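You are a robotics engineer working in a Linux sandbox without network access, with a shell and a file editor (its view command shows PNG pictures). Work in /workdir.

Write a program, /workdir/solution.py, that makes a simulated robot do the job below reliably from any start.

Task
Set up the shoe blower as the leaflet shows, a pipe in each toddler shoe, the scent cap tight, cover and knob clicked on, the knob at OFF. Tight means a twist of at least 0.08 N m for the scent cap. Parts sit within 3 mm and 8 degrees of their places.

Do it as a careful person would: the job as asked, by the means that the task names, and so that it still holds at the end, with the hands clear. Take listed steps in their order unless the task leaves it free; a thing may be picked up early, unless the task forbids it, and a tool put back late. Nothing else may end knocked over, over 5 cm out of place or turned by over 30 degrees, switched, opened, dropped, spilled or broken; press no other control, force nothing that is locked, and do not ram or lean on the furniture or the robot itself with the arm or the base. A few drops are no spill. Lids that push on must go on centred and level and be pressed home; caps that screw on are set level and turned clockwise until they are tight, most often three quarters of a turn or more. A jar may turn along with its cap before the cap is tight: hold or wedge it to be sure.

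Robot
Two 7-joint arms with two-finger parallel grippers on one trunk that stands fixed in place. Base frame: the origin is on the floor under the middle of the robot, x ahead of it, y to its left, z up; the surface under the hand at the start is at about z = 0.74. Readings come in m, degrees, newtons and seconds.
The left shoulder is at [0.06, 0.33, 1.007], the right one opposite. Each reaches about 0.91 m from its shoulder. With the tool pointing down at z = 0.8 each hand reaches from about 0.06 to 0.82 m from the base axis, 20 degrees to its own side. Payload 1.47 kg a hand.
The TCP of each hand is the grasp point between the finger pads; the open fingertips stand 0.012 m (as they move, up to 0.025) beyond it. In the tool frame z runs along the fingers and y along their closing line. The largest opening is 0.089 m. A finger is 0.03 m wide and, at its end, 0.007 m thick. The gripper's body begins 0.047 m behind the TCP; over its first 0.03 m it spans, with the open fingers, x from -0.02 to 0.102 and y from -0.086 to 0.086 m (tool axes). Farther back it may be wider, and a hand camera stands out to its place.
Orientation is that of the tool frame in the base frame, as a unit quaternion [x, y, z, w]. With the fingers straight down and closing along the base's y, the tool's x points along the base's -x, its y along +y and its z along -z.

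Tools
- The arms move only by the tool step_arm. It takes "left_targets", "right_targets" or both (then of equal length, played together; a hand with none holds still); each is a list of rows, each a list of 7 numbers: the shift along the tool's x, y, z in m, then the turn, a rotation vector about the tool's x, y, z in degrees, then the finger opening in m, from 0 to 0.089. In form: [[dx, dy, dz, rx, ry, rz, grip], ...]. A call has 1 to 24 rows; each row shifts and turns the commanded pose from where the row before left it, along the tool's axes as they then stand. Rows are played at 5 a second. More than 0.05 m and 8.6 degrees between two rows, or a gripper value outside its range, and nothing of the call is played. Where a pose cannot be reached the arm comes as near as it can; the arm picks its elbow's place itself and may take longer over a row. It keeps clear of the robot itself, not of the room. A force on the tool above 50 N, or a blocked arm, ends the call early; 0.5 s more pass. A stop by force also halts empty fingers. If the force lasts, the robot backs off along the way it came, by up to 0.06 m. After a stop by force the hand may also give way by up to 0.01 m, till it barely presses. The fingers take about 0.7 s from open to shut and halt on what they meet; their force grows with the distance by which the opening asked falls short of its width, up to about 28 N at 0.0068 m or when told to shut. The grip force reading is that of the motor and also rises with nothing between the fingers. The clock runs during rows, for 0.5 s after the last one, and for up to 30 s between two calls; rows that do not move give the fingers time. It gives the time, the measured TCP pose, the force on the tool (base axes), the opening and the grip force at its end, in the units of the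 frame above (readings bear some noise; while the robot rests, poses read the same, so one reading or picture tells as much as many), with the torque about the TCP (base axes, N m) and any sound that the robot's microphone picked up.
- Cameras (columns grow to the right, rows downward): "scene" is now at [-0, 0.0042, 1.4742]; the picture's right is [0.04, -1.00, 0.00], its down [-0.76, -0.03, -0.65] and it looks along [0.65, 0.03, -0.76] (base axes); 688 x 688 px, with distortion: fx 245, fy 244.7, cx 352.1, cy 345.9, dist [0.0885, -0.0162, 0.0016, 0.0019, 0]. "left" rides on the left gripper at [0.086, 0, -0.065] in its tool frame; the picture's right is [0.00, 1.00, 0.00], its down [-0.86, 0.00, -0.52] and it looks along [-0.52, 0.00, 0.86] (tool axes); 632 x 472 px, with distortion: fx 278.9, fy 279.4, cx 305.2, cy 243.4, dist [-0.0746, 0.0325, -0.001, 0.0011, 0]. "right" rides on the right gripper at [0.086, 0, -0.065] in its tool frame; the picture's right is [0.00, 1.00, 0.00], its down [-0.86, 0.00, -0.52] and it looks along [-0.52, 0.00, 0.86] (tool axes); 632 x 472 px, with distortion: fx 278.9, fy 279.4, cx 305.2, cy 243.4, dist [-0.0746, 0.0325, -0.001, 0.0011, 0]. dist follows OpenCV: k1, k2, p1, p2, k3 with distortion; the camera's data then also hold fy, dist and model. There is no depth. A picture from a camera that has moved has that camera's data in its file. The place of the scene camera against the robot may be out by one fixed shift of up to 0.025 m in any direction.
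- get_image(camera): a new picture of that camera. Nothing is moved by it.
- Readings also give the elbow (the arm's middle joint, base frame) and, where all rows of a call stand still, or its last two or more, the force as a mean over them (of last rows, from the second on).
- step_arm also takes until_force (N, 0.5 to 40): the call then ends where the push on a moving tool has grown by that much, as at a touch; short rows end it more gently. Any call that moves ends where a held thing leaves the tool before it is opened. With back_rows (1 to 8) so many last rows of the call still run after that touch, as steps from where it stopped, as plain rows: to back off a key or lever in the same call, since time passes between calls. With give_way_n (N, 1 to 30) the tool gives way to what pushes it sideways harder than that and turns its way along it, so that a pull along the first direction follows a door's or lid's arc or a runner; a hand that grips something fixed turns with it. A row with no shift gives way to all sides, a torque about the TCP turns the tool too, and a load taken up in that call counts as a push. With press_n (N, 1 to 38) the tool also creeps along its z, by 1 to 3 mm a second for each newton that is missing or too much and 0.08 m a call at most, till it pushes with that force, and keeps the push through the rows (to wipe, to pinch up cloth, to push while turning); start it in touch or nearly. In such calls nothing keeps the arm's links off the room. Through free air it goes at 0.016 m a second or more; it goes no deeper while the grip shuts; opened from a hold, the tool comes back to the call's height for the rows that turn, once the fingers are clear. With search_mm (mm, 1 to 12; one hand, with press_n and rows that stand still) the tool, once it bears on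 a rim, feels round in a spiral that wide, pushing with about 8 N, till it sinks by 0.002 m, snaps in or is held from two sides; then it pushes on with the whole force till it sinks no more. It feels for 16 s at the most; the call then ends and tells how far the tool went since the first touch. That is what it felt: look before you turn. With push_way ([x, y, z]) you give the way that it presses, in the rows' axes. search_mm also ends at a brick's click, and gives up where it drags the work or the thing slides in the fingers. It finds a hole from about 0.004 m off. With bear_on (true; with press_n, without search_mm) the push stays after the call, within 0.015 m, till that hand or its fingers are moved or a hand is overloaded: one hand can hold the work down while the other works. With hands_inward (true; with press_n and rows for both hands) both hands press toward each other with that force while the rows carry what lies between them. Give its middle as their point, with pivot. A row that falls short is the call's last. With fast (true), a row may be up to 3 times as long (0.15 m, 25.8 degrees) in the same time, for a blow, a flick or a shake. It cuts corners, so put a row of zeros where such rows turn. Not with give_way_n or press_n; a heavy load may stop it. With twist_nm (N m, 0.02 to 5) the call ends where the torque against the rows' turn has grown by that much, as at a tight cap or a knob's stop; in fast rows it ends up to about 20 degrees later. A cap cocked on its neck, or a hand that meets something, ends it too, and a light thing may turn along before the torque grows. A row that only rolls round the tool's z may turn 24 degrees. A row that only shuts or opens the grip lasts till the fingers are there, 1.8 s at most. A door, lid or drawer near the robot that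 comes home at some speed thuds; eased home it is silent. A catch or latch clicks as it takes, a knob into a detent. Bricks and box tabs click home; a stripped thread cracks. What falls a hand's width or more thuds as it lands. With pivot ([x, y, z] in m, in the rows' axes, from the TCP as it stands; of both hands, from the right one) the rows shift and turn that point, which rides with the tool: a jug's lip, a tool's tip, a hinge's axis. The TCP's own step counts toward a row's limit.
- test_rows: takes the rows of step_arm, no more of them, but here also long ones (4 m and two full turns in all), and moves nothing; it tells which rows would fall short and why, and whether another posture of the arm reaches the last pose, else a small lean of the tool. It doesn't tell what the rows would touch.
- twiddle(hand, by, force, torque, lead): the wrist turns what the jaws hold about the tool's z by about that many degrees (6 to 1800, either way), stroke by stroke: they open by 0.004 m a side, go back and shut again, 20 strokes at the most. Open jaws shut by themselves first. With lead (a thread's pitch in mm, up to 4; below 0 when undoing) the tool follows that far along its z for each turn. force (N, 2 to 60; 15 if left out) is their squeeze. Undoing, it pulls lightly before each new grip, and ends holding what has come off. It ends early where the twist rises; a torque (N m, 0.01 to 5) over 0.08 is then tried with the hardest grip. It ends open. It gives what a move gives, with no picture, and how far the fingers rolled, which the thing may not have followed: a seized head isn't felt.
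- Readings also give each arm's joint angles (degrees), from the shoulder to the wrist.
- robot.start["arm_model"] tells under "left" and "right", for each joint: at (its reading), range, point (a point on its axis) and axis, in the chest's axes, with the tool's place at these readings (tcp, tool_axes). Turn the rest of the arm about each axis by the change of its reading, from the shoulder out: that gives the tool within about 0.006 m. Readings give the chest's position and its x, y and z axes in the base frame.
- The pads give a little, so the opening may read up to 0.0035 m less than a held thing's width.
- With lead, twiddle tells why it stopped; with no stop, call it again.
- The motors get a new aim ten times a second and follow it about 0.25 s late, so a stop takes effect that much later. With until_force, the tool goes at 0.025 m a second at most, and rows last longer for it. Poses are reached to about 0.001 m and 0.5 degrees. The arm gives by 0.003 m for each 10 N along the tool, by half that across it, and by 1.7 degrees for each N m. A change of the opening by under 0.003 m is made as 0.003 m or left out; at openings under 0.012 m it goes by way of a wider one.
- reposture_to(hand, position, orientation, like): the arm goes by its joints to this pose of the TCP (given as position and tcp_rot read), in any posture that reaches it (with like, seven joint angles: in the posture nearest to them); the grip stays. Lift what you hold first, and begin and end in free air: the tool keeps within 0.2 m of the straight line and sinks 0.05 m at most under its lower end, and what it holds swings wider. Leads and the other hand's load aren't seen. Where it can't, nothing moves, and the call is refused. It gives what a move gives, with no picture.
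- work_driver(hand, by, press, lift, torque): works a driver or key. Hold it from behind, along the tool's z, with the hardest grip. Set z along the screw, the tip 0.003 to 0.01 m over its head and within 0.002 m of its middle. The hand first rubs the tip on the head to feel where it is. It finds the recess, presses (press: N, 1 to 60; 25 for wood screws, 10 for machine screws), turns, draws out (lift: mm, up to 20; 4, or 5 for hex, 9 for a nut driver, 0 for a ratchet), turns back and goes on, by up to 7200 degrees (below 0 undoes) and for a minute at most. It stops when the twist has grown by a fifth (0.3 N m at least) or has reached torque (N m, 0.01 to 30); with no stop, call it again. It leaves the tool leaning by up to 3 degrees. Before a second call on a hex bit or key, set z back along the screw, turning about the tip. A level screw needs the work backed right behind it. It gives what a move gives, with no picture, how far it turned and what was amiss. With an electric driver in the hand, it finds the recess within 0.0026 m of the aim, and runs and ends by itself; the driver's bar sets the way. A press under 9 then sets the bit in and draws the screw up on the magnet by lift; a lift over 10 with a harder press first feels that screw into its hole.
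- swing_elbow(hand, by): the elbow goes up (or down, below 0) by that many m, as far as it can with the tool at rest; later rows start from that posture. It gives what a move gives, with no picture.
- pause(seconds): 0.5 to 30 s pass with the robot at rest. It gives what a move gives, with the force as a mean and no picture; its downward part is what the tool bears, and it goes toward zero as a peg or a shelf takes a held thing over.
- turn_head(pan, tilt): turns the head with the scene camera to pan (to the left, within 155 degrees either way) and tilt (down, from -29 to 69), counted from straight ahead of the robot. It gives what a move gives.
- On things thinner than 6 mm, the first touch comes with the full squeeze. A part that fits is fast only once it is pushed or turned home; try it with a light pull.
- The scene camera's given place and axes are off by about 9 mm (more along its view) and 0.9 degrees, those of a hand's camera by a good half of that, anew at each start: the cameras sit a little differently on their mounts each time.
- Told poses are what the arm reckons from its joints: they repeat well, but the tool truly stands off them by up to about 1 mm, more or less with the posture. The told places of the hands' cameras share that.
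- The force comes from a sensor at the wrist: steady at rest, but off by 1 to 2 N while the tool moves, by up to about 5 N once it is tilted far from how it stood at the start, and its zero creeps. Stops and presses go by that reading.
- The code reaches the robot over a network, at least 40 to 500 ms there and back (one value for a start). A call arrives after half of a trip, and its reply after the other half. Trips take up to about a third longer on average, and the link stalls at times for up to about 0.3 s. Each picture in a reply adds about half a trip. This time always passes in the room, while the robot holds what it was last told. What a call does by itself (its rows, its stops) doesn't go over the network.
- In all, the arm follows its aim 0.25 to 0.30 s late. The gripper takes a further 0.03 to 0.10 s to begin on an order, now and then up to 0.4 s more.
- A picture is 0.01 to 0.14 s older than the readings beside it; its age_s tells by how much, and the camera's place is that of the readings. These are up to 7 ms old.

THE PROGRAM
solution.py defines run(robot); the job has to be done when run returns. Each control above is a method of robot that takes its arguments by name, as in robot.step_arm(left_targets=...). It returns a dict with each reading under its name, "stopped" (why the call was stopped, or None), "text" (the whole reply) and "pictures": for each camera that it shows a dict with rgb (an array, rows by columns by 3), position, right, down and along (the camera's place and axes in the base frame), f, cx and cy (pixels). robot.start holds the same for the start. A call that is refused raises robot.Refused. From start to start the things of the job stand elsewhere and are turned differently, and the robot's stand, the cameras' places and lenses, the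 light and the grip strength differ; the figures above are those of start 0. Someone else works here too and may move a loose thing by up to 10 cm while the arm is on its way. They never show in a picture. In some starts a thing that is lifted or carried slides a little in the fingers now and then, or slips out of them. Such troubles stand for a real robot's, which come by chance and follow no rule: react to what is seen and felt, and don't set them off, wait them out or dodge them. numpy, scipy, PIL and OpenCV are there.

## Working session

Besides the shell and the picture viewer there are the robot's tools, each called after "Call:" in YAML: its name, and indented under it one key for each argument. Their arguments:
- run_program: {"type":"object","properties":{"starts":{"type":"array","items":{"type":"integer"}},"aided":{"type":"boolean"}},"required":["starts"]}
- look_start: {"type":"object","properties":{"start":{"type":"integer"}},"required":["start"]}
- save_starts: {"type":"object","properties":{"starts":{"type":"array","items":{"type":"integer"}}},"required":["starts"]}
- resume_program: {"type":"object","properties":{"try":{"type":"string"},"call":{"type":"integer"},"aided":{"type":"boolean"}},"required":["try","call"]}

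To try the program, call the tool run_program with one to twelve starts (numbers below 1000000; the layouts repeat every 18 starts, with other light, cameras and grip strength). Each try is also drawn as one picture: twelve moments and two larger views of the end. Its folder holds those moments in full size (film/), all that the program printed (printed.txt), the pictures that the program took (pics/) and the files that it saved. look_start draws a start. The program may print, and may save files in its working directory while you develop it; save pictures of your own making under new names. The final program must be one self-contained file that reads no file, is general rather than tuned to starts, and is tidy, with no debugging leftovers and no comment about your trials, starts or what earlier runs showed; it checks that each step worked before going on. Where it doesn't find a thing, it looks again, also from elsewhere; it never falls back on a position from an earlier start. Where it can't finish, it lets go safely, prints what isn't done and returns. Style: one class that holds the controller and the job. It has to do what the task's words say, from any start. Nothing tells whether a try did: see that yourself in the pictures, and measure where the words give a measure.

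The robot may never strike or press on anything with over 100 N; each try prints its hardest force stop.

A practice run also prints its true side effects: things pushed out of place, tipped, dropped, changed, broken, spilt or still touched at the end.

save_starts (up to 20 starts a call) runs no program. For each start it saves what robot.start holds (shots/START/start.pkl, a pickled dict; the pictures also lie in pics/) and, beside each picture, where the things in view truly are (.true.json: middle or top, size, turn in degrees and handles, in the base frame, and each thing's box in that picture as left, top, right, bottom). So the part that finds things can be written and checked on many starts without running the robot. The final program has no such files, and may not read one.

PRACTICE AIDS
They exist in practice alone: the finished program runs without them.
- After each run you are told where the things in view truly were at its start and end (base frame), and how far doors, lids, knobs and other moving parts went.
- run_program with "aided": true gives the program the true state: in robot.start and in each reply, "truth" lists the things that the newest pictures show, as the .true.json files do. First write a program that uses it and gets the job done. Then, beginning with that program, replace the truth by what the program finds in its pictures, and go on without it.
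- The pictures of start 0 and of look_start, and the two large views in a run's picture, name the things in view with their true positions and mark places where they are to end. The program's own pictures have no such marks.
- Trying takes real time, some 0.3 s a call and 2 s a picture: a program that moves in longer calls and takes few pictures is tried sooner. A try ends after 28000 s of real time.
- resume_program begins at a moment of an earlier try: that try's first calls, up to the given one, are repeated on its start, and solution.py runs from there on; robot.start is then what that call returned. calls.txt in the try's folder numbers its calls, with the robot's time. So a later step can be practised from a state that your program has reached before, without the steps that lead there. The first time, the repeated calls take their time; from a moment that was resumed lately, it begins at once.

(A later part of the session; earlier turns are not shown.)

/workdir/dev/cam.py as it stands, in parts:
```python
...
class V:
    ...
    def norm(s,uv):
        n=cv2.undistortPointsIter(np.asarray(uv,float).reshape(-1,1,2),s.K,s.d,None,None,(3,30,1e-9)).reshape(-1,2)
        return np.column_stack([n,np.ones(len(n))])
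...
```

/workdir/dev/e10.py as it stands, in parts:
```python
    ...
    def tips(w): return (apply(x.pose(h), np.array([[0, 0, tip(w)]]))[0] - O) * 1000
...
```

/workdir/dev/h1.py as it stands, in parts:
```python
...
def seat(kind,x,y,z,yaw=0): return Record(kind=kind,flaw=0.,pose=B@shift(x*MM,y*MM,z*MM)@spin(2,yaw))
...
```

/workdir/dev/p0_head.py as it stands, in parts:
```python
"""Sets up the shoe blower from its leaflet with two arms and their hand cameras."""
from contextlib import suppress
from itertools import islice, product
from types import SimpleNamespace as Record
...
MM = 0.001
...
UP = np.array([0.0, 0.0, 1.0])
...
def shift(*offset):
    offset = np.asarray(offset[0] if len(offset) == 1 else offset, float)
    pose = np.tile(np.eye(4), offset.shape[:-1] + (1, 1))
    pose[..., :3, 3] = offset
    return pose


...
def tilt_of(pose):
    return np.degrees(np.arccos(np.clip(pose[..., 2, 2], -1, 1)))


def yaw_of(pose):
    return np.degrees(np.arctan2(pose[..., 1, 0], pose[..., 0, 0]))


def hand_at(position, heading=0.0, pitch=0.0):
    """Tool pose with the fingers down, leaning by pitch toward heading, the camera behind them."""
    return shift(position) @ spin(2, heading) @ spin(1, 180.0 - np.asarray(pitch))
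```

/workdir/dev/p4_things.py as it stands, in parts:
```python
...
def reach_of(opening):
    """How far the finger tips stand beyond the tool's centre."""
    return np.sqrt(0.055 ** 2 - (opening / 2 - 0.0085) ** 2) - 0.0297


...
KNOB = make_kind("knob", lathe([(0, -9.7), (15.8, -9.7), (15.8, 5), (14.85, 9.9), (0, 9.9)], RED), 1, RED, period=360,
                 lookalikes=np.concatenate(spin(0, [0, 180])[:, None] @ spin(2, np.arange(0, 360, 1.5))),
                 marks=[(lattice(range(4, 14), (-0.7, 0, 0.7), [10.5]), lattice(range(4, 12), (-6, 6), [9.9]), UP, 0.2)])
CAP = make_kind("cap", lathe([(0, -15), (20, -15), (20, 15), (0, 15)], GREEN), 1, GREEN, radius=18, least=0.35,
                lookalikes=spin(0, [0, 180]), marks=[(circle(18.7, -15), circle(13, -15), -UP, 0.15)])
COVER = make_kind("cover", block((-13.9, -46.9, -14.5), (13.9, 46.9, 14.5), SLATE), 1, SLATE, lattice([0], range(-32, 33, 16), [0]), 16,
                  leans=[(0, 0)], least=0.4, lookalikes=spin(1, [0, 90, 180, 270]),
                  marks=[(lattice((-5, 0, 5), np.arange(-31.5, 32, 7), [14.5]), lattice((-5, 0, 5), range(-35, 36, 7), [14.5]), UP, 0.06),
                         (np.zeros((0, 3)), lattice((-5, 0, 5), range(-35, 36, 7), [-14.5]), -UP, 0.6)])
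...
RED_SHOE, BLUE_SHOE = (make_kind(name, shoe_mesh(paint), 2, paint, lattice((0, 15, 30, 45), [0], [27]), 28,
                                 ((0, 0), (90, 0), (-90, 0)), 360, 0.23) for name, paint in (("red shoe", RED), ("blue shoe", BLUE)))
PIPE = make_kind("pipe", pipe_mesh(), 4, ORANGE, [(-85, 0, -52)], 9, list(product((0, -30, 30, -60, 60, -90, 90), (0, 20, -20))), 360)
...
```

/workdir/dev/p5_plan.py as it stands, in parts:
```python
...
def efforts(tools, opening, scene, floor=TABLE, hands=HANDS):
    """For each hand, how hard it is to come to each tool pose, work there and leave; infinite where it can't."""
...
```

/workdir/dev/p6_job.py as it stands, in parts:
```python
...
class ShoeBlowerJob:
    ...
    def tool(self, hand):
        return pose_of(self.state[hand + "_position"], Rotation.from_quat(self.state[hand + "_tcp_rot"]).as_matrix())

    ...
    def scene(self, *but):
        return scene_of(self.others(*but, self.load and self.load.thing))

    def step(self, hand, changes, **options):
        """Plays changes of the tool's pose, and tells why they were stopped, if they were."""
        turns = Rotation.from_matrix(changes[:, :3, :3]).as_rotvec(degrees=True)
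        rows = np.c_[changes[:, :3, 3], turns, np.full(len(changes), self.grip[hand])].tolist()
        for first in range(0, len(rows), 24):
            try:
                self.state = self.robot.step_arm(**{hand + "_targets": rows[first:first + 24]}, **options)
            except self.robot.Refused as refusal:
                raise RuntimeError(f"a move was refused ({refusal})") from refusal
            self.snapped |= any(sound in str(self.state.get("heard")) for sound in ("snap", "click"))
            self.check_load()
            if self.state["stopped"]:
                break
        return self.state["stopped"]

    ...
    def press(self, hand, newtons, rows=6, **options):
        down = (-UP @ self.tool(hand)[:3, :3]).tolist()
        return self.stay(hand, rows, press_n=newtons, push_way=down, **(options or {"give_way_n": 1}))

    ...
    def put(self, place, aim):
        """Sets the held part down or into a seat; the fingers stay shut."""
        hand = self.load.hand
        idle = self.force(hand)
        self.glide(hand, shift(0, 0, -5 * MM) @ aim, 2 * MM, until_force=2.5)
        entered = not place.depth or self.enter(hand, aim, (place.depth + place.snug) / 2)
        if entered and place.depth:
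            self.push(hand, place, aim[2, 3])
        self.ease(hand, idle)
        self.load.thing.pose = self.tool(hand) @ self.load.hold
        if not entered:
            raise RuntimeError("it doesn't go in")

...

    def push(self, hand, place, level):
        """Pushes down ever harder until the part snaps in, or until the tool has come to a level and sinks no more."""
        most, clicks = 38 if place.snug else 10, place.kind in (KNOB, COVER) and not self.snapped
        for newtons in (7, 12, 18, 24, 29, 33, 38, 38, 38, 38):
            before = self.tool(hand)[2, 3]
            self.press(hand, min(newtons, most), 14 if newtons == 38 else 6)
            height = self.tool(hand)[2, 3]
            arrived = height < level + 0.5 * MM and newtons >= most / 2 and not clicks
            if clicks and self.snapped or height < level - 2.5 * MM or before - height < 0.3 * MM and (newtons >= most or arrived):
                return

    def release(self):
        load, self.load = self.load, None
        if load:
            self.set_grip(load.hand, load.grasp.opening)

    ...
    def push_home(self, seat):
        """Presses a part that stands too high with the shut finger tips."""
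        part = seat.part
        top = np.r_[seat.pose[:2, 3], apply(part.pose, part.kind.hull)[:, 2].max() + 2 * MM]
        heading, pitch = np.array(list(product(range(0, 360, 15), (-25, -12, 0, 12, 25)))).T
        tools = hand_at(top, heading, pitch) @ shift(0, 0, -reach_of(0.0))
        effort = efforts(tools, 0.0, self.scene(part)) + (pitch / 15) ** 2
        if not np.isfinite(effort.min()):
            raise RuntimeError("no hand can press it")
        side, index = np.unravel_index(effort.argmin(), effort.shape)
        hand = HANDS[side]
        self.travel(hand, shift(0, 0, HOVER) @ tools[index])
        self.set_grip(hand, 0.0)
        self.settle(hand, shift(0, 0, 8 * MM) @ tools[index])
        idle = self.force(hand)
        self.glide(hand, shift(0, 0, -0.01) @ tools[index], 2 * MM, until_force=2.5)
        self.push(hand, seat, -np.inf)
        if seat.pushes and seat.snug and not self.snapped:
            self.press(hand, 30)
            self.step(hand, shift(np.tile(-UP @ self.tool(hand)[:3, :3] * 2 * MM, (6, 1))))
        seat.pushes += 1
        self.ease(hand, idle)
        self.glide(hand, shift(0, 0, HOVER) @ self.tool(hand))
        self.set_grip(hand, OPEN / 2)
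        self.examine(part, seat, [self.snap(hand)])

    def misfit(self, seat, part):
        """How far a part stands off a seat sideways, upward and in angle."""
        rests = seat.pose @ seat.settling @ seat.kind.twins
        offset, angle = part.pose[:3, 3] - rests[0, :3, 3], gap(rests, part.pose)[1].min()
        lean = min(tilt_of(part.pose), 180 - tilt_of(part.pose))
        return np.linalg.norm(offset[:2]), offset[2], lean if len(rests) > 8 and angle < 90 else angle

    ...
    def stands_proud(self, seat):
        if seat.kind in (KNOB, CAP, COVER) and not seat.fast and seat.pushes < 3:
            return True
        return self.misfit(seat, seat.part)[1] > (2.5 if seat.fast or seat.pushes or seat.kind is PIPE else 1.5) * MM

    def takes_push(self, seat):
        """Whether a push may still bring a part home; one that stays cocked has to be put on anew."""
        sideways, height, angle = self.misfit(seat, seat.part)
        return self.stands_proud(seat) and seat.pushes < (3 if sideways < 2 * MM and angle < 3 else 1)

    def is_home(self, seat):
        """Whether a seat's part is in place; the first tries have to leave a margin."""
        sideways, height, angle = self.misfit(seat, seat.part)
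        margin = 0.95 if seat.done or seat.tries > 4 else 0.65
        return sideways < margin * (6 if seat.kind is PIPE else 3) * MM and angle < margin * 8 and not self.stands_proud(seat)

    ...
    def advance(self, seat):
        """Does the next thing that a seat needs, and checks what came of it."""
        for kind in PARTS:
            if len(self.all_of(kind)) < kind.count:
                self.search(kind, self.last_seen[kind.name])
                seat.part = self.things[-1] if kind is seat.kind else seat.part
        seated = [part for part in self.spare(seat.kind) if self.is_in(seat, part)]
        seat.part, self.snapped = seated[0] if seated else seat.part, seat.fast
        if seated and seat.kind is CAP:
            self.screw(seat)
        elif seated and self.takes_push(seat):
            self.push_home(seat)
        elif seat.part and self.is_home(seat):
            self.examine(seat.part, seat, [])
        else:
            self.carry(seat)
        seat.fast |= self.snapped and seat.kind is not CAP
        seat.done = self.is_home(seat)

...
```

```bash
cd /workdir && cp -r dev dev_bak7 && cat dev/h5.py dev/t1.py dev/dbg.py && cat dev/sm.sh dev/lg.sh && ls runs | tail -12
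```

```text
# offline: plan for the riser that was dropped in 018_start16, and find the leaning pipe of 018_start13
exec(open('/workdir/dev/t1.py').read().split("if __name__=='__main__':\n  for")[0])
def mark(j):
    for s in j.seats:
        for t in j.spare(s.kind):
            if gap(s.pose,t.pose)[0]<.012 and not s.done: s.part,s.done=t,True
def tell(j,c):
    g=c.grasp.pose; o=j.blower.pose[:3,3]
    print('  ',c.thing.kind.name,c.hand[0],'%.1f w%d'%(c.cost,c.grasp.width*1000),V((c.start[:3,3]-o)*1000),desc(c.start@g),'->','seat' if c.place.kind else 'station',V((c.end[:3,3]-o)*1000),'t%d'%tilt_of(c.end),desc(c.end@g),flush=True)
def play(j,seat):
    for _ in range(7):
        t=time.time(); c=j.plan(seat); tell(j,c); c.thing.pose=c.end
        if c.place.kind: seat.done=True; return
if __name__=='__main__':
    v=pic('018_start16',38); j=fake(v); mark(j)
    for t in j.all_of(RISER):
        if gap(j.seats[7].pose,t.pose)[0]<.012: print('ok')
    j.seats=j.seats[5:]; play(j,j.seats[3])
    vs=[pic('018_start13',n) for n in range(1,15)]; j=fake(vs[-1]); j.things=[t for t in j.things]
    for n in range(9,15):
        j.views=vs[:n]; j.find(PIPE,[j.blower.pose[:3,3]+(.0877,-.389,0)],np.array([.2,.2,0]),.12); print(n,len(j.all_of(PIPE)))
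        if len(j.all_of(PIPE))==4: print(j.things[-1].score,Dbg.err(Record(robot=Record(truth=vs[9].truth)),PIPE,j.things[-1].pose)); break
# offline examine on saved pictures: t1.py RUN
exec(open('/workdir/dev/o.py').read().split("if __name__")[0])
import re
def fake(v):
    j=ShoeBlowerJob.__new__(ShoeBlowerJob); j.things=v.things; j.blower=v.things[0]; j.seats=leaflet_order(); j.load=None; j.views=[]; j.last_seen={}
    j.move_blower(j.blower.pose); return j
if __name__=='__main__':
  for r in sys.argv[1:]:
    L=open(rundir(r)+'/log.txt').read().split('\n')
    for a,b in zip(L,L[1:]):
        m=re.search(r'fit exam p(\d+)',a); k=re.search(r'HOME ([a-z ]+) ',b)
        if not m or not k: continue
        n=int(m[1]); vs=[pic(r,n-1),pic(r,n)]; v=vs[1]; j=fake(v); kind=KIND[k[1].strip()]
        pairs=[(gap(s.pose,t.pose)[0],i,ii) for i,s in enumerate(j.seats) if s.kind is kind for ii,t in enumerate(j.things) if t.kind is kind and shows(v,t.pose[:3,3])]
        if kind.count>1: pairs=[(np.linalg.norm(project(v,j.things[ii].pose[:3,3])[0]-v.centre)+1e3*d,i,ii) for d,i,ii in pairs]
        _,i,ii=min(pairs); seat,part=j.seats[i],j.things[ii]; b0=j.blower.pose
        try: j.examine(part,seat,vs); e=''
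        except RuntimeError as x: e=str(x)
        d=Record(robot=Record(truth=v.truth)); mf=j.misfit(seat,part)
        print(r,n,kind.name,'%.2f g%d'%tuple(LAST),'mis %.1f %.1f %.1f'%(mf[0]*1e3,mf[1]*1e3,mf[2]),Dbg.err(d,kind,part.pose),'B',V((j.blower.pose-b0)[:3,3]*1e3) if j.blower.pose is not b0 else '',e)


# ================= dev only
import os, sys, time, pickle, traceback, resource
np.set_printoptions(precision=1, suppress=True, linewidth=200, sign=' ')
TRUTH = {'pipe': ('air pipe', spin(2, 90) @ shift(.041, 0, .031)), 'riser': ('riser tube', np.eye(4)), 'cartridge': ('scent cartridge', np.eye(4)),
         'cap': ('scent cap', np.eye(4)), 'filter': ('air filter', np.eye(4)), 'cover': ('filter cover', np.eye(4)), 'knob': ('timer knob', np.eye(4)),
         'red shoe': ('red toddler shoe', shift(0, 0, -.03)), 'blue shoe': ('blue toddler shoe', shift(0, 0, -.03))}
KIND = {k.name: k for k in (*PARTS, BLOWER, TRAY)}
def V(v): return '(' + ' '.join('%.1f' % x for x in v) + ')'
def desc(T):
    z = T[:3, 2]; return 'l%d>%d h%d' % (180 - tilt_of(T), np.degrees(np.arctan2(z[1], z[0])), wrap(yaw_of(T) + 180))
FITS, LAST = [], [0, 0]
def best_fit(mesh, views, screens, guesses, axes=np.eye(3), real=best_fit):
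    best, g = (-1.0, None), 0
    for i, guess in enumerate(guesses):
        r = real(mesh, views, screens, [guess], axes)
        if r[0] > 1.12 * best[0]: best, g = r, i
    LAST[:] = best[0], g; FITS.append(tuple(LAST)); return best
class Spy:
    def __init__(s, robot, job): s.r, s.job, s.n, s.start, s.Refused, s.truth, s.pic = robot, job, 0, robot.start, robot.Refused, None, 0
    def __getattr__(s, name):
        def call(**kw):
            try: r = getattr(s.r, name)(**kw)
            except s.Refused as e: s.job.log('    REFUSED', name, str(e)[:150]); raise
            s.n += 1
            if name == 'get_image':
                s.truth = r.get('truth'); s.pic += 1; p = dict(r['pictures'][kw['camera']]); p['truth'] = s.truth
                p['rgb'] = cv2.imencode('.png', p['rgb'])[1]; p['snap'] = s.job.snapshot(); p['camera'] = kw['camera']
                pickle.dump(p, open('p%03d.pkl' % s.pic, 'wb'))
            elif name != 'pause':
                h = kw.get('hand') or ('left' if 'left_targets' in kw else 'right')
                o = {k: v for k, v in kw.items() if k in ('press_n', 'until_force', 'search_mm', 'twist_nm')}
                stop = (r['stopped'] or '').split('): ')[-1][:45]
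                print(s.n, '%.0f' % r['time_s'], name[:4], h[0], o or '', V((np.array(r[h + '_position']) - s.job.origin()) * 1000), 'F', V(r[h + '_wrist_force']), 'M', r[h + '_torque'], 'w%.1f' % (r[h + '_gripper_width'] * 1000),
                      np.round(r[h + '_joint angles']).astype(int).tolist() if name[0] == 'r' else '', stop, r.get('heard') or '', file=s.job.calls)
                if r.get('heard') or stop and 'asked' not in stop: s.job.log('    !', name[:4], o, stop, r.get('heard') or '')
            return r
        return call
class Dbg(ShoeBlowerJob):
    def __init__(s, robot):
        s.calls = open('moves.txt', 'w', buffering=1); super().__init__(robot); s.robot = Spy(robot, s)
    def origin(s): return s.blower.pose[:3, 3] if s.blower else np.zeros(3)
    def log(s, *a): print('%4d %3d' % (s.state['time_s'], s.robot.n), *a)
    def snapshot(s):
        L = s.load
        return dict(things=[(t.kind.name, t.pose) for t in s.things], errors=dict(s.errors), white=dict(s.white), state={k: v for k, v in s.state.items() if k not in ('pictures', 'arm_model', 'text', 'truth')},
                    load=L and dict(hand=L.hand, hold=L.hold, index=[t is L.thing for t in s.things].index(True)))
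    def err(s, kind, pose):
        if kind.name not in TRUTH or not s.robot.truth: return ''
        name, T = TRUTH[kind.name]; c = apply(pose, inverse(T)[None, :3, 3])[0]; K = [k for k in s.robot.truth if k['name'] == name]
        if not K: return 'T?'
        k = min(K, key=lambda k: np.linalg.norm(c - k['centre'])); t = tilt_of(pose)
        return 'T' + V((c - k['centre']) * 1000) + ' t%.0f/%d' % (min(t, 180 - t) if kind.name in ('riser', 'cartridge', 'filter') else t, k['tilt'])
    def survey(s):
        t = time.process_time(); super().survey()
        s.log('SURVEY', s.blower.pose[:3, 3] * 1000, '%.2f' % yaw_of(s.blower.pose), 'cpu%d' % (time.process_time() - t), ' '.join('%s%d' % (k.kind.name[:3], k.score * 100) for k in s.things[1:]))
    def search(s, kind, near):
        if len(s.all_of(kind)) < kind.count:
            s.log('  SEARCH', kind.name, V((near - s.origin()) * 1000)); super().search(kind, near); k = s.things[-1]
            s.log('  FOUND', V((k.pose[:3, 3] - s.origin()) * 1000), 't%d' % tilt_of(k.pose), '%.2f' % k.score, s.err(kind, k.pose), 'p%d' % s.robot.pic)
    def plan(s, seat):
        t = time.process_time(); c = super().plan(seat); g = c.grasp.pose
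        s.log('PLAN', seat.kind.name, c.hand[0].upper(), '%.1f w%d' % (c.cost, c.grasp.width * 1000), V((c.start[:3, 3] - s.origin()) * 1000), desc(c.start @ g), '->',
              'seat' if c.place.kind else 'station', V((c.end[:3, 3] - s.origin()) * 1000), desc(c.end @ g), 'cpu%.0f' % (time.process_time() - t))
        return c
    def relocate(s, thing, views, guesses):
        old = thing.pose
        try: super().relocate(thing, views, guesses)
        finally: s.log('    fit', 'pick' if guesses[0][1] is RESTING else 'exam', 'p%d %.2f g%d' % (s.robot.pic, *LAST), V((thing.pose - old)[:3, 3] * 1000), '%.1f' % gap(old, thing.pose)[1], s.err(thing.kind, thing.pose))
    def take_aim(s, place, end):
        L = s.load; old = L.hold; n = len(FITS); s.aim = super().take_aim(place, end); d = Rotation.from_matrix(L.hold[:3, :3] @ old[:3, :3].T).as_rotvec(degrees=True)
        s.log('    fit held p%d %.2f g%d' % (s.robot.pic, *FITS[n]), V((L.hold - old)[:3, 3] * 1000), V(d), s.err(L.thing.kind, L.thing.pose)); return s.aim
    def reach_for(s, carry):
        super().reach_for(carry); t = carry.thing; print('      imprint p%d' % s.robot.pic, len(carry.edges.points), s.err(t.kind, t.pose), file=s.calls)
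    def move_blower(s, pose):
        if s.seats[0].pose is not None: s.log('  BLOWER MOVED', V((pose - s.blower.pose)[:3, 3] * 1000), '%.2f' % gap(pose, s.blower.pose)[1])
        super().move_blower(pose)
    def anchor(s, view, point):
        c = super().anchor(view, point); print('      anchor', V((apply(c, point[None])[0] - point) * 1000), file=s.calls); return c
    def press(s, hand, newtons, rows=6, **o):
        r = super().press(hand, newtons, rows, **o)
        if 'search_mm' in o: s.log('    SPIRAL', [v for k, v in s.state.items() if 'first touch' in k])
        return r
    def put(s, place, aim):
        h = s.load.hand
        try: super().put(place, aim)
        finally: s.log('  put', V((s.tool(h) - aim)[:3, 3] * 1000), '%.1f' % gap(s.tool(h), aim)[1])
    def slide(s, place, end): s.log('  SLIDE'); return super().slide(place, end)
    def twist_cap(s, seat, stroke):
        a = s.tool(stroke.hand); r = super().twist_cap(seat, stroke)
        s.log('    twist', stroke.hand[0], desc(a), '%d/%d' % (r[0], stroke.angle), 'z%.1f' % ((seat.part.pose[2, 3] - TABLE) * 1000), r[1]); return r
    def push_home(s, seat): s.log('PUSH', seat.kind.name); return super().push_home(seat)
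    def is_home(s, seat):
        r = super().is_home(seat); a, b, c = s.misfit(seat, seat.part); s.log('  HOME' if r else '  NOTHOME', seat.kind.name, '%.1f %.1f %.1f' % (a * 1000, b * 1000, c)); return r
def run(robot):
    sys.stdout = open('log.txt', 'w', buffering=1); job = Dbg(robot)
    if ONLY: job.seats = [job.seats[i] for i in ONLY]
    try: job.run()
    except Exception: traceback.print_exc(file=sys.stdout)
    job.log('END cpu %d mem %d' % (time.process_time(), resource.getrusage(resource.RUSAGE_SELF).ru_maxrss / 1024))
#!/bin/bash
# sm.sh RUNPREFIX : only the remarkable lines of each log
for d in /workdir/runs/$1*; do echo "== $(basename $d)"; grep -E "NOTHOME|SEARCH|FOUND|^[A-Za-z]|BLOWER|PUSH|SPIRAL|REFUSED|END|thud|crack|limit|station|Error|File" $d/log.txt | sed 's/  */ /g; s/^ //' | cut -c1-${2:-125}; done
#!/bin/bash
# lg.sh RUNDIRSUFFIX [from [to]] : compact log
f=$(ls -d /workdir/runs/*_start$1 | tail -1)/log.txt
awk -v a=${2:-0} -v b=${3:-99999} '{ if ($1+0>0) t=$1 } t>=a && t<=b' $f | grep -v "until_force': 2.5\|it sank and" | sed 's/  */ /g; s/^ //' | cut -d' ' -f1- | cut -c1-140
018_start0
018_start13
018_start16
018_start2
018_start4
018_start7
019_start36
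019_start43
019_start47
019_start49
019_start50
019_start51
```

```bash
cd /workdir && sed -n 170,370p dev/p3_vision.py
```

```text
def agreement(mesh, pose, views, screens):
    """How well the pictures bear out a pose, from 0 to 1."""
    edges, seen, colour, skin = 0.0, 1e-9, 0.0, 1e-9
    every = slice(None, None, len(mesh.skin) // 250 + 1)
    points, normals, paints = apply(pose, mesh.skin[every]), mesh.normals[every] @ pose[:3, :3].T, mesh.paints[every]
    for view in views:
        line = outline(view, mesh, pose, screens)
        if len(line.weight) == 0:
            continue
        places, credit = colour_steps(view, line, 3)
        edges += line.weight @ np.max(credit * np.exp(-0.5 * (places / 1.2) ** 2), 1)
        seen += line.weight.sum()
        pixels, depth = project(view, points)
        weight = np.sum(normals * unit(view.pose[:3, 3] - points), 1) * lookup(view.valid, pixels) * (paints != ANY) / depth ** 2
        shown = np.flatnonzero((weight > 0) & (depth > 0.03))
        shown = shown[~hidden(view, points[shown], np.concatenate([apply(pose, mesh.triangles), view.hand, *screens]))]
        colour += weight[shown] @ likeness(lookup(view.tone, pixels[shown]), paints[shown])
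        skin += weight[shown].sum()
    return edges / (seen + 60) * np.sqrt(colour / skin)


def imprint(view, mesh, pose, screens):
    """The mesh with those edges that a picture truly shows, and where it shows them: it finds the thing again from that side."""
    line = outline(view, mesh, pose, screens)
    if len(line.weight) == 0:
        return mesh
    places, credit = colour_steps(view, line, 6)
    credit *= np.exp(-0.5 * (places / 3) ** 2)
    keep = credit.max(1) > 0.12
    offsets = np.take_along_axis(places, credit.argmax(1)[:, None], 1) * line.across / view.focal * project(view, line.points)[1][:, None]
    points, index = apply(inverse(pose), line.points + offsets @ view.pose[:3, :2].T)[keep], line.index[keep]
    toward = unit(apply(inverse(pose), view.pose[None, :3, 3]) - points)
    return Record(**{**vars(mesh), "triangles": mesh.triangles[:0], "points": points, "tangents": mesh.tangents[index], "coats": line.coats[keep],
                     "sides": np.stack([toward, toward], 1), "sharp": keep[keep], "length": mesh.length[index]})


def squeezed(mesh, way, share):
    """The mesh with its edges as they lie when a grip takes a share off its width along a direction."""
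    return Record(**{**vars(mesh), "points": mesh.points - np.outer((mesh.points - mesh.skin.mean(0)) @ way * share, way)})


def best_fit(mesh, views, screens, guesses, axes=np.eye(3)):
    """The score and pose of the best fit from some guesses (pose, doubt, blurs); a later one has to be clearly better."""
    best = (-1.0, None)
    for pose, doubt, blurs in guesses:
        pose = fit(mesh, pose, views, screens, doubt, blurs, axes)
        score = agreement(mesh, pose, views, screens)
        if score > 1.12 * best[0]:
            best = (score, pose)
    return best


def paint_peaks(views, paint, radius, low, high, most):
    """Places in a box that several pictures show in one paint, the best first."""
    grid = np.stack(np.meshgrid(*[np.arange(a, b, 5 * MM) for a, b in zip(low, high)], indexing="ij"), -1)
    votes, voters = np.zeros((2,) + grid.shape[:3], np.float32)
    for view in views:
        pixels, depth = project(view, grid)
        seen = lookup(view.clear, pixels) & (depth > 0.05) & (depth < 0.6)
        votes += seen * lookup(likeness(view.tone, paint), pixels)
        voters += seen
    share, width = (votes / (voters + 1)) ** 2, radius / (10 * MM)
    strength = gaussian_filter(share, width) - gaussian_filter(share, 2.5 * width)
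    peaks = (strength == maximum_filter(strength, 2 * int(width) + 3)) & (strength > 0.01)
    return grid[peaks][np.argsort(-strength[peaks])[:most]]


def rough_scores(mesh, poses, views, width=3.5 * MM):
    """A quick, forgiving score for many poses: the right paint inside the outline and another colour outside it."""
    edge, every = slice(None, None, len(mesh.points) // 500 + 1), slice(None, None, len(mesh.skin) // 70 + 1)
    points, sides, coats = mesh.points[edge], mesh.sides[edge], mesh.coats[edge]
    skin, normals, paints = mesh.skin[every], mesh.normals[every], mesh.paints[every]
    sums = np.zeros((4, len(poses)))
    for view in views:
        eyes = apply(inverse(poses), view.pose[None, :3, 3])[:, 0]

        def pixels_of(which, local):
            pixels, depth = project(view, np.einsum("nij,nj->ni", poses[which, :3, :3], local) + poses[which, :3, 3])
            return pixels, lookup(view.clear, pixels) * (depth > 0.03) * 0.3 / np.maximum(depth, 0.15)

        facing = np.einsum("pj,nsj->pns", eyes, sides, optimize=True) > np.einsum("nsj,nj->ns", sides, points)
        which, index = np.nonzero(facing[..., 0] != facing[..., 1])
        ray, out = unit(points[index] - eyes[which]), sides[index].sum(1)
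        out = unit(out - ray * np.sum(out * ray, 1, keepdims=True)) * width
        (inner, weight), (outer, _) = pixels_of(which, points[index] - out), pixels_of(which, points[index] + out)
        step = np.sum((lookup(view.rgb, inner) - lookup(view.rgb, outer)) ** 2, 1)
        coat = coats[index, facing[which, index, 1].astype(int)]
        value = likeness(lookup(view.tone, inner), coat) * step / (step + 20.0 ** 2)
        value *= 1 - 0.6 * likeness(lookup(view.tone, outer), coat) * (coat != ANY)
        sums[:2] += [np.bincount(which, w, len(poses)) for w in (weight * value, weight)]
        which, index = np.nonzero((eyes @ normals.T > np.sum(normals * skin, 1)) & (paints != ANY))
        pixels, weight = pixels_of(which, skin[index] - normals[index] * MM)
        sums[2:] += [np.bincount(which, w, len(poses)) for w in (weight * likeness(lookup(view.tone, pixels), paints[index]), weight)]
    return (sums[0] / (sums[1] + 20) + 0.1) * sums[2] / (sums[3] + 15)


def likely_poses(kind, views, low, high, most):
    """Rough poses of things of one kind within a box whose bottom is the table, the likeliest first."""
    random = np.random.default_rng(0)
    anchors = paint_peaks(views, kind.paint, kind.radius, low, high, 2 * most + 6)
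    if len(anchors) == 0:
        return []
    poses = np.concatenate(shift(anchors)[:, None, None] @ kind.rests)
    middle = kind.mesh.skin.mean(0)
    for keep, play in ((8, 1.0), (6, 0.7), (5, 0.5), (4, 0.3), (4, 0.0)):
        height = apply(poses, kind.hull)[..., 2].min(-1) - low[2]
        aloft = height > 30 * MM
        poses[..., 2, 3] += np.where(aloft, 0, np.clip(height, 0, 8 * MM) - height)
        scores = rough_scores(kind.mesh, poses.reshape(-1, 4, 4), views).reshape(aloft.shape) * np.where(aloft, 0.7, 1)
        best = np.argsort(-scores.max(1))[:keep * (most + 1)]
        poses = np.take_along_axis(poses[best], np.argsort(-scores[best])[:, :4, None, None], 1)
        if play:
            changes = random.normal(size=(64, 6)) * play * np.repeat([4 * MM, 0.12], 3)
            changes[:4] = 0
            poses = np.tile(poses, (1, 16, 1, 1)) @ shift(middle) @ twist(changes) @ shift(-middle)
    return poses[:, 0]


def turned_to_marks(kind, pose, views):
    """Of the poses with the same outline, the one whose light and dark marks the pictures show."""
    poses = pose @ kind.lookalikes
    credit = np.zeros(len(poses))
    for view, (light, dark, normal, contrast) in product(views, kind.marks):
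        (light, _), (dark, depth) = project(view, apply(poses, light)), project(view, apply(poses, dark))
        facing = poses[:, :3, :3] @ normal @ unit(view.pose[:3, 3] - pose[:3, 3])
        weight = np.maximum(facing - 0.25, 0) * lookup(view.clear, light).all(1) * lookup(view.clear, dark).all(1) / depth[:, 0] ** 2
        pale = lookup(view.rgb[..., 1], light).mean(1) if light.size else 0.2 * view.white[1]
        ratio = (pale + 8) / (lookup(view.rgb[..., 1], dark).mean(1) + 8)
        credit += weight * np.tanh((np.log(ratio) / contrast - 1) / 3)
    return poses[np.argmax(credit)]


def levelled(kind, pose):
    """The pose turned about the part's middle until its most upright axis is plumb."""
    axis = pose[:3, np.argmax(np.abs(pose[2, :3]))]
    middle = apply(pose, kind.mesh.skin).mean(0)
    return shift(middle) @ pose_of(np.zeros(3), turn_onto(axis * np.sign(axis[2]), UP)) @ shift(-middle) @ pose


def rested(kind, pose, supports):
    """The pose laid flat on the nearest of some heights, if it is nearly so."""
    level = levelled(kind, pose)
    above = apply(level, kind.hull)[:, 2].min() - np.array(supports)
    for flat in (shift(0, 0, -above[np.argmin(np.abs(above))]) @ level, level):
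        if np.linalg.norm(apply(flat, kind.hull) - apply(pose, kind.hull), axis=1).max() < 3 * MM:
            return flat
    return pose


def refined(kind, pose, views, screens):
    """The best fit near a rough pose, and its score."""
    tries = []
    wide = (8.0, 5.0, 3.0, 1.5, 1.0)
    for start, blurs in ((pose, (3.0, 1.5, 1.0)), (pose, wide), (levelled(kind, pose), wide[1:])):
        end = fit(kind.mesh, start, views, screens, LOOSE, blurs)
        tries.append((agreement(kind.mesh, end, views, screens), end))
    return max(tries, key=lambda entry: entry[0])


def without(view, things):
    """The view with these things blotted out."""
    blot = np.zeros(view.clear.shape, np.uint8)
    for thing in things:
        pixels, depth = project(view, apply(thing.pose, thing.kind.mesh.skin))
        column, row = np.rint(pixels[lookup(view.valid, pixels) & (depth > 0.03)]).astype(int).T
        blot[row, column] = 1
    blot = cv2.erode(cv2.dilate(blot, np.ones((11, 11), np.uint8)), np.ones((9, 9), np.uint8))
    return Record(**{**vars(view), "clear": view.clear & (blot == 0)})


def screens_of(things):
    return [apply(thing.pose, thing.kind.mesh.triangles) for thing in things]


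def sunk_into(kind, pose, thing):
    """The share of a part's top and sides that would lie in another thing."""
    points = apply(inverse(thing.pose) @ pose, kind.mesh.skin[kind.mesh.normals @ pose[2, :3] > -0.5][::6])
    distance, nearest = thing.kind.tree.query(points)
    depth = np.sum((thing.kind.mesh.skin[nearest] - points) * thing.kind.mesh.normals[nearest], 1)
    return np.mean((depth > -1.5 * MM) & (distance < np.maximum(4 * MM, 1.5 * depth)))


def seek(kind, views, low, high, known, wanted):
    """Finds up to so many things of one kind within a box, besides the known things."""
    found = []
    while len(found) < wanted:
        count, alike = len(found), [thing for thing in known + found if kind.paint in thing.kind.mesh.paints]
        screens = screens_of(known + found)
        rough = likely_poses(kind, [without(view, alike) for view in views], low, high, wanted - count)
        fits = [fit(kind.mesh, pose, views, screens, LOOSE) for pose in rough
                if all(sunk_into(kind, pose, thing) < 0.5 for thing in alike)]
        scores = np.array([agreement(kind.mesh, pose, views, screens) for pose in fits])
        for index in np.argsort(-scores):
            if len(found) < wanted and all(sunk_into(kind, fits[index], thing) < 0.2 for thing in known + found):
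                score, pose = refined(kind, fits[index], views, screens_of(known + found))
                if score < kind.least * (1.3 if len(found) > count else 1):
                    break
                found.append(Record(kind=kind, pose=turned_to_marks(kind, pose, views), score=score))
        if len(found) == count:
            break
    return found
```

```bash
cd /workdir && python3 - <<'EOF'
import re
def sub(f,a,b):
    s=open(f).read(); assert s.count(a)==1,(f,a,s.count(a)); open(f,'w').write(s.replace(a,b))
sub('dev/p0_head.py','from contextlib import suppress\n','import re\nfrom contextlib import suppress\n')
sub('dev/p0_head.py','def yaw_of(pose):','''def lean_of(pose):
    """The tilt of the z axis, whichever end is up."""
    return 90 - abs(tilt_of(pose) - 90)


def yaw_of(pose):''')
J='dev/p6_job.py'
sub(J,'''            self.snapped |= any(sound in str(self.state.get("heard")) for sound in ("snap", "click"))
''','''            for sound in re.findall("snap|click|pop", str(self.state.get("heard"))):
                self.snapped = sound != "pop"
''')
sub(J,'''            self.push(hand, place, aim[2, 3])
''','''            self.push(hand, place, aim[2, 3], 10 if not place.snug else 22 if place.kind is KNOB else 29)
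''')
s=open(J).read()
a=s.index('    def push(self, hand, place, level):'); b=s.index('    def release(self):')
s=s[:a]+'''    def push(self, hand, place, level, most):
        """Pushes down ever harder until the part snaps in, or until the tool has come to a level and sinks no more."""
        clicks = place.kind in (KNOB, COVER) and not self.snapped
        for newtons in np.minimum((7, 12, 18, 24, 29, 33, 38, 38, 38, 38), most).tolist():
            before = self.tool(hand)[2, 3]
            self.press(hand, newtons, 14 if newtons == 38 else 6)
            height = self.tool(hand)[2, 3]
            arrived = height < level + 0.5 * MM and newtons >= most / 2 and not clicks
            spent = newtons == most and (self.load or not clicks)
            if clicks and self.snapped or height < level - 2.5 * MM or before - height < 0.3 * MM and (arrived or spent):
                return

'''+s[b:]
open(J,'w').write(s)
sub(J,'''        """Presses a part that stands too high with the shut finger tips."""''','''        """Presses a part that stands too high in its middle, with the lower edge of the shut finger tips."""''')
sub(J,'''(-25, -12, 0, 12, 25)))).T
        tools = hand_at(top, heading, pitch) @ shift(0, 0, -reach_of(0.0))
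        effort = efforts(tools, 0.0, self.scene(part)) + (pitch / 15) ** 2
''','''(-30, -20, -10, 10, 20, 30)))).T
        tools = hand_at(top, heading, pitch) @ shift(np.outer(np.sign(pitch), (-0.014, 0, 0)) - reach_of(0.0) * UP)
        effort = efforts(tools, 0.0, self.scene(part)) + (pitch / 18) ** 2
''')
sub(J,'''        self.push(hand, seat, -np.inf)
        if seat.pushes and seat.snug and not self.snapped:
            self.press(hand, 30)
            self.step(''','''        self.push(hand, seat, -np.inf, 38 if seat.snug else 10)
        if seat.pushes and seat.snug and not self.snapped:
            self.press(hand, 30)
        if seat.pushes and seat.snug and not self.snapped:
            self.step(''')
sub(J,'''        lean = min(tilt_of(part.pose), 180 - tilt_of(part.pose))
        return np.linalg.norm(offset[:2]), offset[2], lean if len(rests)''','''        return np.linalg.norm(offset[:2]), offset[2], lean_of(part.pose) if len(rests)''')
sub(J,'''(2.5 if seat.fast or seat.pushes or seat.kind is PIPE else 1.5) * MM''','''(2.5 if seat.pushes or seat.kind in (CAP, PIPE) else 1.3) * MM''')
sub(J,'''        sideways, height, angle = self.misfit(seat, seat.part)
        return self.stands_proud(seat) and seat.pushes < (3 if sideways < 2 * MM and angle < 3 else 1)
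''','''        straight = self.misfit(seat, seat.part)[0] < 2 * MM and lean_of(seat.part.pose) < 3
        return self.stands_proud(seat) and seat.pushes < (3 if straight else 1)
''')
sub(J,'''        """Whether a seat's part is in place; the first tries have to leave a margin."""
        sideways, height, angle = self.misfit(seat, seat.part)
        margin = 0.95 if seat.done or seat.tries > 4 else 0.65
''','''        """Whether a seat's part is in place; the first tries at one that nothing guides have to leave a margin."""
        sideways, _, angle = self.misfit(seat, seat.part)
        margin = 0.65 if seat.kind in (RED_SHOE, BLUE_SHOE, PIPE) and not seat.done and seat.tries < 5 else 0.95
''')
sub(J,'''        seat.fast |= self.snapped and seat.kind is not CAP
''','''        seat.fast = seat.fast if seat.kind is CAP else self.snapped
''')
EOF
grep -n "pop" runs/019_start47/log.txt runs/019_start47/moves.txt | head; grep -h "!" runs/019*/log.txt | grep -v "it sank" | sed 's/.*!//' | sed 's/{.*}//' | cut -c1-90 | sort | uniq -c | sort -rn | head -20
```

```text
runs/019_start47/log.txt:40: 362 264     ! step {'press_n': np.float64(8.8)}  pop
runs/019_start47/moves.txt:187:264 364 step r {'press_n': np.float64(8.8)} (56.2 -141.3 75.2) F (-0.3 1.0 11.6) M [0.14, 0.05, 0.01] w31.1   pop
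    121  step  the force on the tool changed by as much as w 
     16  step  the arm was blocked; the commanded pose is no 
      9  step   snap
      2  step  the arm was blocked (hand on something outsid 
      1  step  the arm was blocked; the commanded pose is no snap
      1  step   pop
      1  repo  the held thing left the tool; the commanded p thud
      1  repo  the held thing left the tool; the commanded p 
```

```bash
cd /workdir && cat dev/o.py | head -60; grep -n "doesn't get there" -B8 -A8 runs/019_start49/log.txt | cut -c1-170
```

```text
import pickle, glob, os, time, sys
exec(''.join(open('/workdir/dev/'+f).read() for f in ['p0_head.py','p1_kin.py','p2_mesh.py','p3_vision.py','p4_things.py','p5_plan.py','p6_job.py','dbg.py']))
from PIL import Image, ImageDraw
_s=open('/workdir/dev/dv.py').read(); exec(_s[_s.index('def overlay'):_s.index('def shapefit')])
def rundir(r): return sorted(glob.glob('/workdir/runs/%s'%(r if '_' in str(r) else '*_start%s'%r)))[-1]
def pic(r,n):
    p=pickle.load(open(rundir(r)+'/p%03d.pkl'%n,'rb')); p['rgb']=cv2.imdecode(p['rgb'],1); S=p['snap']; h=p['camera']; st=S['state']
    v=make_view(p); v.tool=pose_of(st[h+'_position'],Rotation.from_quat(st[h+'_tcp_rot']).as_matrix()); v.opening=st[h+'_gripper_width']; v.side=h
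    settle_view(v,S['errors'][h],S['white'][h]); v.name='%s p%d'%(r,n); v.truth=p['truth']; v.state=st
    v.things=[Record(kind=KIND[k],pose=T) for k,T in S['things']]; v.held=None
    if S['load']: v.held=v.things[S['load']['index']]; v.hold=S['load']['hold']; v.held.pose=v.tool@v.hold
    return v
def others(v,t): return screens_of([k for k in v.things if k is not t])
def nearest(v,kind=None):
    c=apply(v.tool,np.array([[0,0,.04]]))[0]; return min([t for t in v.things if t.kind not in (BLOWER,TRAY) and kind in (None,t.kind.name)],key=lambda t:np.linalg.norm(t.pose[:3,3]-c))
def show(items,size=330,cols=4,gain=1.3):
    ims=[]
    for r,n,*k in items:
        v=pic(r,n); t=v.held or nearest(v,*k); ims.append(overlay(v,[(t.kind.mesh,t.pose)],size=size,pad=30,gain=gain,screens=others(v,t)))
    row(ims,cols=cols)
def full(items,cols=2,marks=True):
    ims=[]
    for r,n in items:
        v=pic(r,n); im=np.clip(v.rgb,0,255).astype(np.uint8).copy()
        for t in v.things*marks:
            for p in outline(v,t.kind.mesh,t.pose,others(v,t)).pixels: cv2.circle(im,(int(p[0]*16),int(p[1]*16)),8,(255,0,255),-1,cv2.LINE_AA,4)
        im=Image.fromarray(im[::-1,::-1]); ImageDraw.Draw(im).text((2,2),v.name,fill=(255,255,0)); ims.append(im)
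    row(ims,cols=cols)
if __name__=='__main__' and len(sys.argv)>2 and sys.argv[0].endswith('o.py'):
    (full if sys.argv[1]=='f' else show)([(a.split(':')[0],int(a.split(':')[1]),*a.split(':')[2:]) for a in sys.argv[2:]])
128-1211 704     ! step {'until_force': 2.5} the force on the tool changed by as much as w 
129-1220 708     ! step {'press_n': 18}  snap
130-1227 711   put (-0.3 0.3 -0.2) 0.6
131-1239 718     fit exam p86 0.52 g0 (0.2 -0.1 -0.6) 0.6 T(-0.0 0.7 -0.2) t0/0
132-1239 718   HOME cover 0.2 -0.7 0.2
133-1239 718 PLAN riser L 3.1 w30 (-59.4 -272.3 33.0) l10>-46 h133 -> seat (-0.0 150.0 70.0) l10>-89 h90 cpu2
134-1251 724     fit pick p87 0.61 g0 (-0.3 -1.0 0.0) 0.0 T(-0.6 0.2 0.0) t0/0
135-1258 729     fit pick p88 0.57 g0 (0.1 -0.1 0.0) 0.0 T(-0.5 0.1 0.0) t0/0
136:riser: the arm doesn't get there
137-1292 752     fit held p90 0.62 g0 (0.1 0.2 0.0) (0.0 0.1 0.0) T(-0.0 -0.5 0.0) t0/0
138-1296 755     fit held p91 0.59 g0 (-0.2 0.1 -0.3) (-0.1 -0.1 -0.1) T(0.2 0.4 0.1) t0/0
139-1300 759     ! step {'until_force': 2.5} the force on the tool changed by as much as w 
140-1301 759   put (0.7 0.2 0.5) 0.3
141-1315 768     fit exam p93 0.71 g0 (-0.2 -0.4 -0.4) 4.2 T(0.6 -0.3 0.1) t0/0
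142-1315 768   NOTHOME riser 402.4 -45.0 0.0
143-1315 768 PLAN riser L 3.1 w30 (-299.5 -118.8 25.0) l0>85 h85 -> seat (-0.0 150.0 70.0) l0>-134 h-134 cpu1
144-1325 774     fit pick p94 0.71 g0 (-0.3 0.3 0.0) 0.0 T(0.3 0.0 0.0) t0/0
```

```bash
cd /workdir && awk '$1>=728 && $1<=750' runs/019_start49/moves.txt | cut -c1-190; grep -h "outsid" runs/019*/log.txt | cut -c1-200; grep -l "outsid" runs/019*/log.txt
```

```text
730 1260 step l  (-65.2 -267.6 94.4) F (-0.2 0.2 -0.3) M [-0.03, -0.04, 0.02] w43.1   
731 1261 step l  (-66.5 -267.3 94.3) F (0.0 0.4 0.2) M [-0.04, -0.01, 0.01] w43.1   
732 1262 step l  (-64.8 -266.2 94.6) F (0.0 0.0 0.0) M [0.01, -0.02, 0.02] w43.1   
733 1265 step l {'until_force': 4} (-61.3 -272.0 60.5) F (-0.2 0.1 0.0) M [-0.01, -0.03, 0.03] w43.1   
736 1269 step l  (-61.5 -271.9 60.2) F (-0.1 0.3 0.2) M [-0.02, -0.04, 0.03] w29.1   
737 1270 step l  (-61.5 -271.9 60.2) F (0.0 0.3 0.3) M [-0.02, -0.03, 0.03] w29.1   
738 1272 step l  (-61.7 -272.0 85.2) F (-0.1 -0.2 -0.1) M [0.04, -0.02, 0.04] w29.1   
739 1273 step l  (-62.1 -271.6 120.9) F (-0.3 0.2 -0.7) M [-0.04, -0.05, 0.02] w29.1   
740 1274 step l  (-62.1 -271.8 156.5) F (-0.1 0.2 -0.6) M [-0.02, -0.02, 0.02] w29.1   
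741 1276 repo l  (-31.3 -60.4 157.8) F (-0.4 0.4 -0.2) M [-0.03, -0.06, 0.02] w29.1 [10, 36, 19, 81, -6, 63, -43]  
742 1278 repo l  (-0.9 152.6 157.9) F (-0.1 0.1 -0.3) M [-0.01, -0.03, 0.04] w29.1 [-17, 31, 25, 89, -3, 61, -84]  
743 1280 step l  (0.3 152.4 136.9) F (-0.3 0.1 -0.3) M [-0.01, -0.05, 0.03] w29.1   
744 1282 step l  (0.4 152.3 137.9) F (-0.6 0.4 0.0) M [-0.04, -0.11, 0.04] w29.1   
745 1283 step l  (-2.3 152.0 135.6) F (-0.2 0.3 -0.2) M [-0.04, -0.03, 0.04] w29.1   
746 1285 step l  (-1.3 151.8 166.4) F (-0.3 -0.1 -0.6) M [-0.01, -0.05, 0.03] w29.1   
747 1288 repo l  (-299.7 -116.5 156.7) F (-0.5 0.0 -0.8) M [0.01, -0.06, 0.03] w29.1 [-48, 13, 94, 131, -5, 48, -72]  
748 1289 step l  (-298.8 -116.4 92.7) F (-0.5 -0.3 -0.9) M [0.05, -0.07, 0.02] w29.1   
749 1290 step l  (-298.8 -116.7 91.5) F (-0.4 0.0 -0.8) M [0.01, -0.06, 0.05] w29.1   
750 1291 step l  (-299.1 -115.3 92.4) F (0.0 0.0 -0.3) M [0.0, -0.02, 0.02] w29.1   
 153  74     ! step {'press_n': 38} the arm was blocked (hand on something outsid 
 153  71     ! step {'press_n': 38} the arm was blocked (hand on something outsid 
runs/019_start49/log.txt
runs/019_start50/log.txt
```

```bash
cd /workdir && cat dev/p1_kin.py
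```

```text
# ---------------------------------------------------------------- the arms

SHOULDER = {"left": np.array([0.06, 0.33, 1.007]), "right": np.array([0.06, -0.33, 1.007])}
SIDE = {"left": 1.0, "right": -1.0}
UPPER_ARM = np.array([0.0525, 0.0, 0.293])
FOREARM = np.array([-0.0775, 0.0, 0.3425])
WRIST = np.array([-0.076, 0.0, 0.2468])
LOWEST = np.array([-175.0, -116.0, -175.0, -3.0, -175.0, -95.0, -175.0])
HIGHEST = np.array([175.0, 118.0, 175.0, 181.0, 175.0, 178.0, 175.0])


def forward(hand, joints):
    """Tool pose and the chain of link ends (shoulder, elbow, wrist, flange) at these joint angles."""
    q = np.moveaxis(np.asarray(joints, float), -1, 0)
    roll = -SIDE[hand] * q
    elbow = shift(SHOULDER[hand]) @ spin(2, roll[0]) @ spin(1, q[1]) @ spin(2, roll[2]) @ shift(UPPER_ARM) @ spin(1, q[3])
    wrist = elbow @ shift(FOREARM) @ spin(2, roll[4]) @ spin(1, q[5])
    tool = wrist @ shift(WRIST) @ spin(2, roll[6] + 180.0)
    chain = [np.broadcast_to(shift(SHOULDER[hand]), tool.shape), elbow, elbow @ shift(FOREARM[0], 0, 0.06), wrist,
             tool @ shift(0, 0, -WRIST[2]), tool @ shift(0, 0, -0.13)]
    return tool, np.stack([link[..., :3, 3] for link in chain], -2)


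def postures(hand, tools, step=4.0):
    """All postures that reach the tool poses, sampled along the last joint, each with its strain."""
    last = np.arange(-172.0, 172.1, step)
    frame = np.asarray(tools)[..., None, None, :, :] @ spin(2, -180.0 - last)[:, None]
    axes = frame[..., :3, :3]
    wrist = frame[..., :3, 3] - axes @ WRIST - SHOULDER[hand]
    upper, fore = np.linalg.norm(UPPER_ARM), np.linalg.norm(FOREARM)
    straight = np.arctan2(UPPER_ARM[0], UPPER_ARM[2]) - np.arctan2(FOREARM[0], FOREARM[2])
    with np.errstate(invalid="ignore"):
        q4 = straight + np.arccos((np.sum(wrist ** 2, -1) - upper ** 2 - fore ** 2) / (2 * upper * fore))
        across = UPPER_ARM[0] * np.cos(q4) - UPPER_ARM[2] * np.sin(q4) + FOREARM[0]
        along = UPPER_ARM[0] * np.sin(q4) + UPPER_ARM[2] * np.cos(q4) + FOREARM[2]
        a, b, c = np.moveaxis((wrist[..., None, :] @ axes)[..., 0, :], -1, 0)
        q6 = np.array([1.0, -1.0]) * np.arccos(along / np.hypot(a, c)) - np.arctan2(a, c)
        q5 = np.arctan2(0.0, across) - np.arctan2(b, a * np.cos(q6) + c * np.sin(q6))
        q4, q5, q6 = np.degrees(np.broadcast_arrays(q4, q5, q6))
        arm = frame @ spin(1, -q6) @ spin(2, -q5) @ spin(1, -q4)
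        q1 = np.degrees(np.arctan2(arm[..., 1, 2], arm[..., 0, 2]))
        q3 = np.degrees(np.arctan2(arm[..., 2, 1], -arm[..., 2, 0]))
        q = np.stack(np.broadcast_arrays(q1, tilt_of(arm), q3, q4, wrap(q5), wrap(q6), last[:, None]), -1)
        q[..., ::2] *= -SIDE[hand]
        elbow = arm[..., :3, :3] @ UPPER_ARM
        outward = SIDE[hand] * np.sum(unit(np.cross(UP, wrist)) * arm[..., :3, 2], -1)
        q = np.stack([q, wrap(q * (1, -1, 1, 1, 1, 1, 1) + (180, 0, 180, 0, 0, 0, 0))], -2)
        margin = np.minimum(q - LOWEST, HIGHEST - q).min(-1)
        strain = (4 * (outward[..., None] - 0.2) ** 2 + (q[..., 4] / 90) ** 2 + np.maximum(0, 1 - margin / 25) ** 2 * 2
                  + np.maximum(0, (62 - q[..., 3]) / 9) ** 2 + np.maximum(0, (25 - q[..., 5]) / 30) ** 2
                  + np.maximum(0, 1 - np.abs(q[..., 1]) / 12) ** 2 + np.maximum(0, np.abs(q[..., 0]) / 90 - 1) ** 2)
        usable = (margin > 4) & (q[..., 3] > 36) & (np.abs(q[..., 4]) < 110) & ((elbow[..., 2] > 0.02) & (outward > -0.45))[..., None]
    shape = q.shape[:-4] + (-1,)
    return q.reshape(shape + (7,)), np.where(usable, strain, np.inf).reshape(shape)
```

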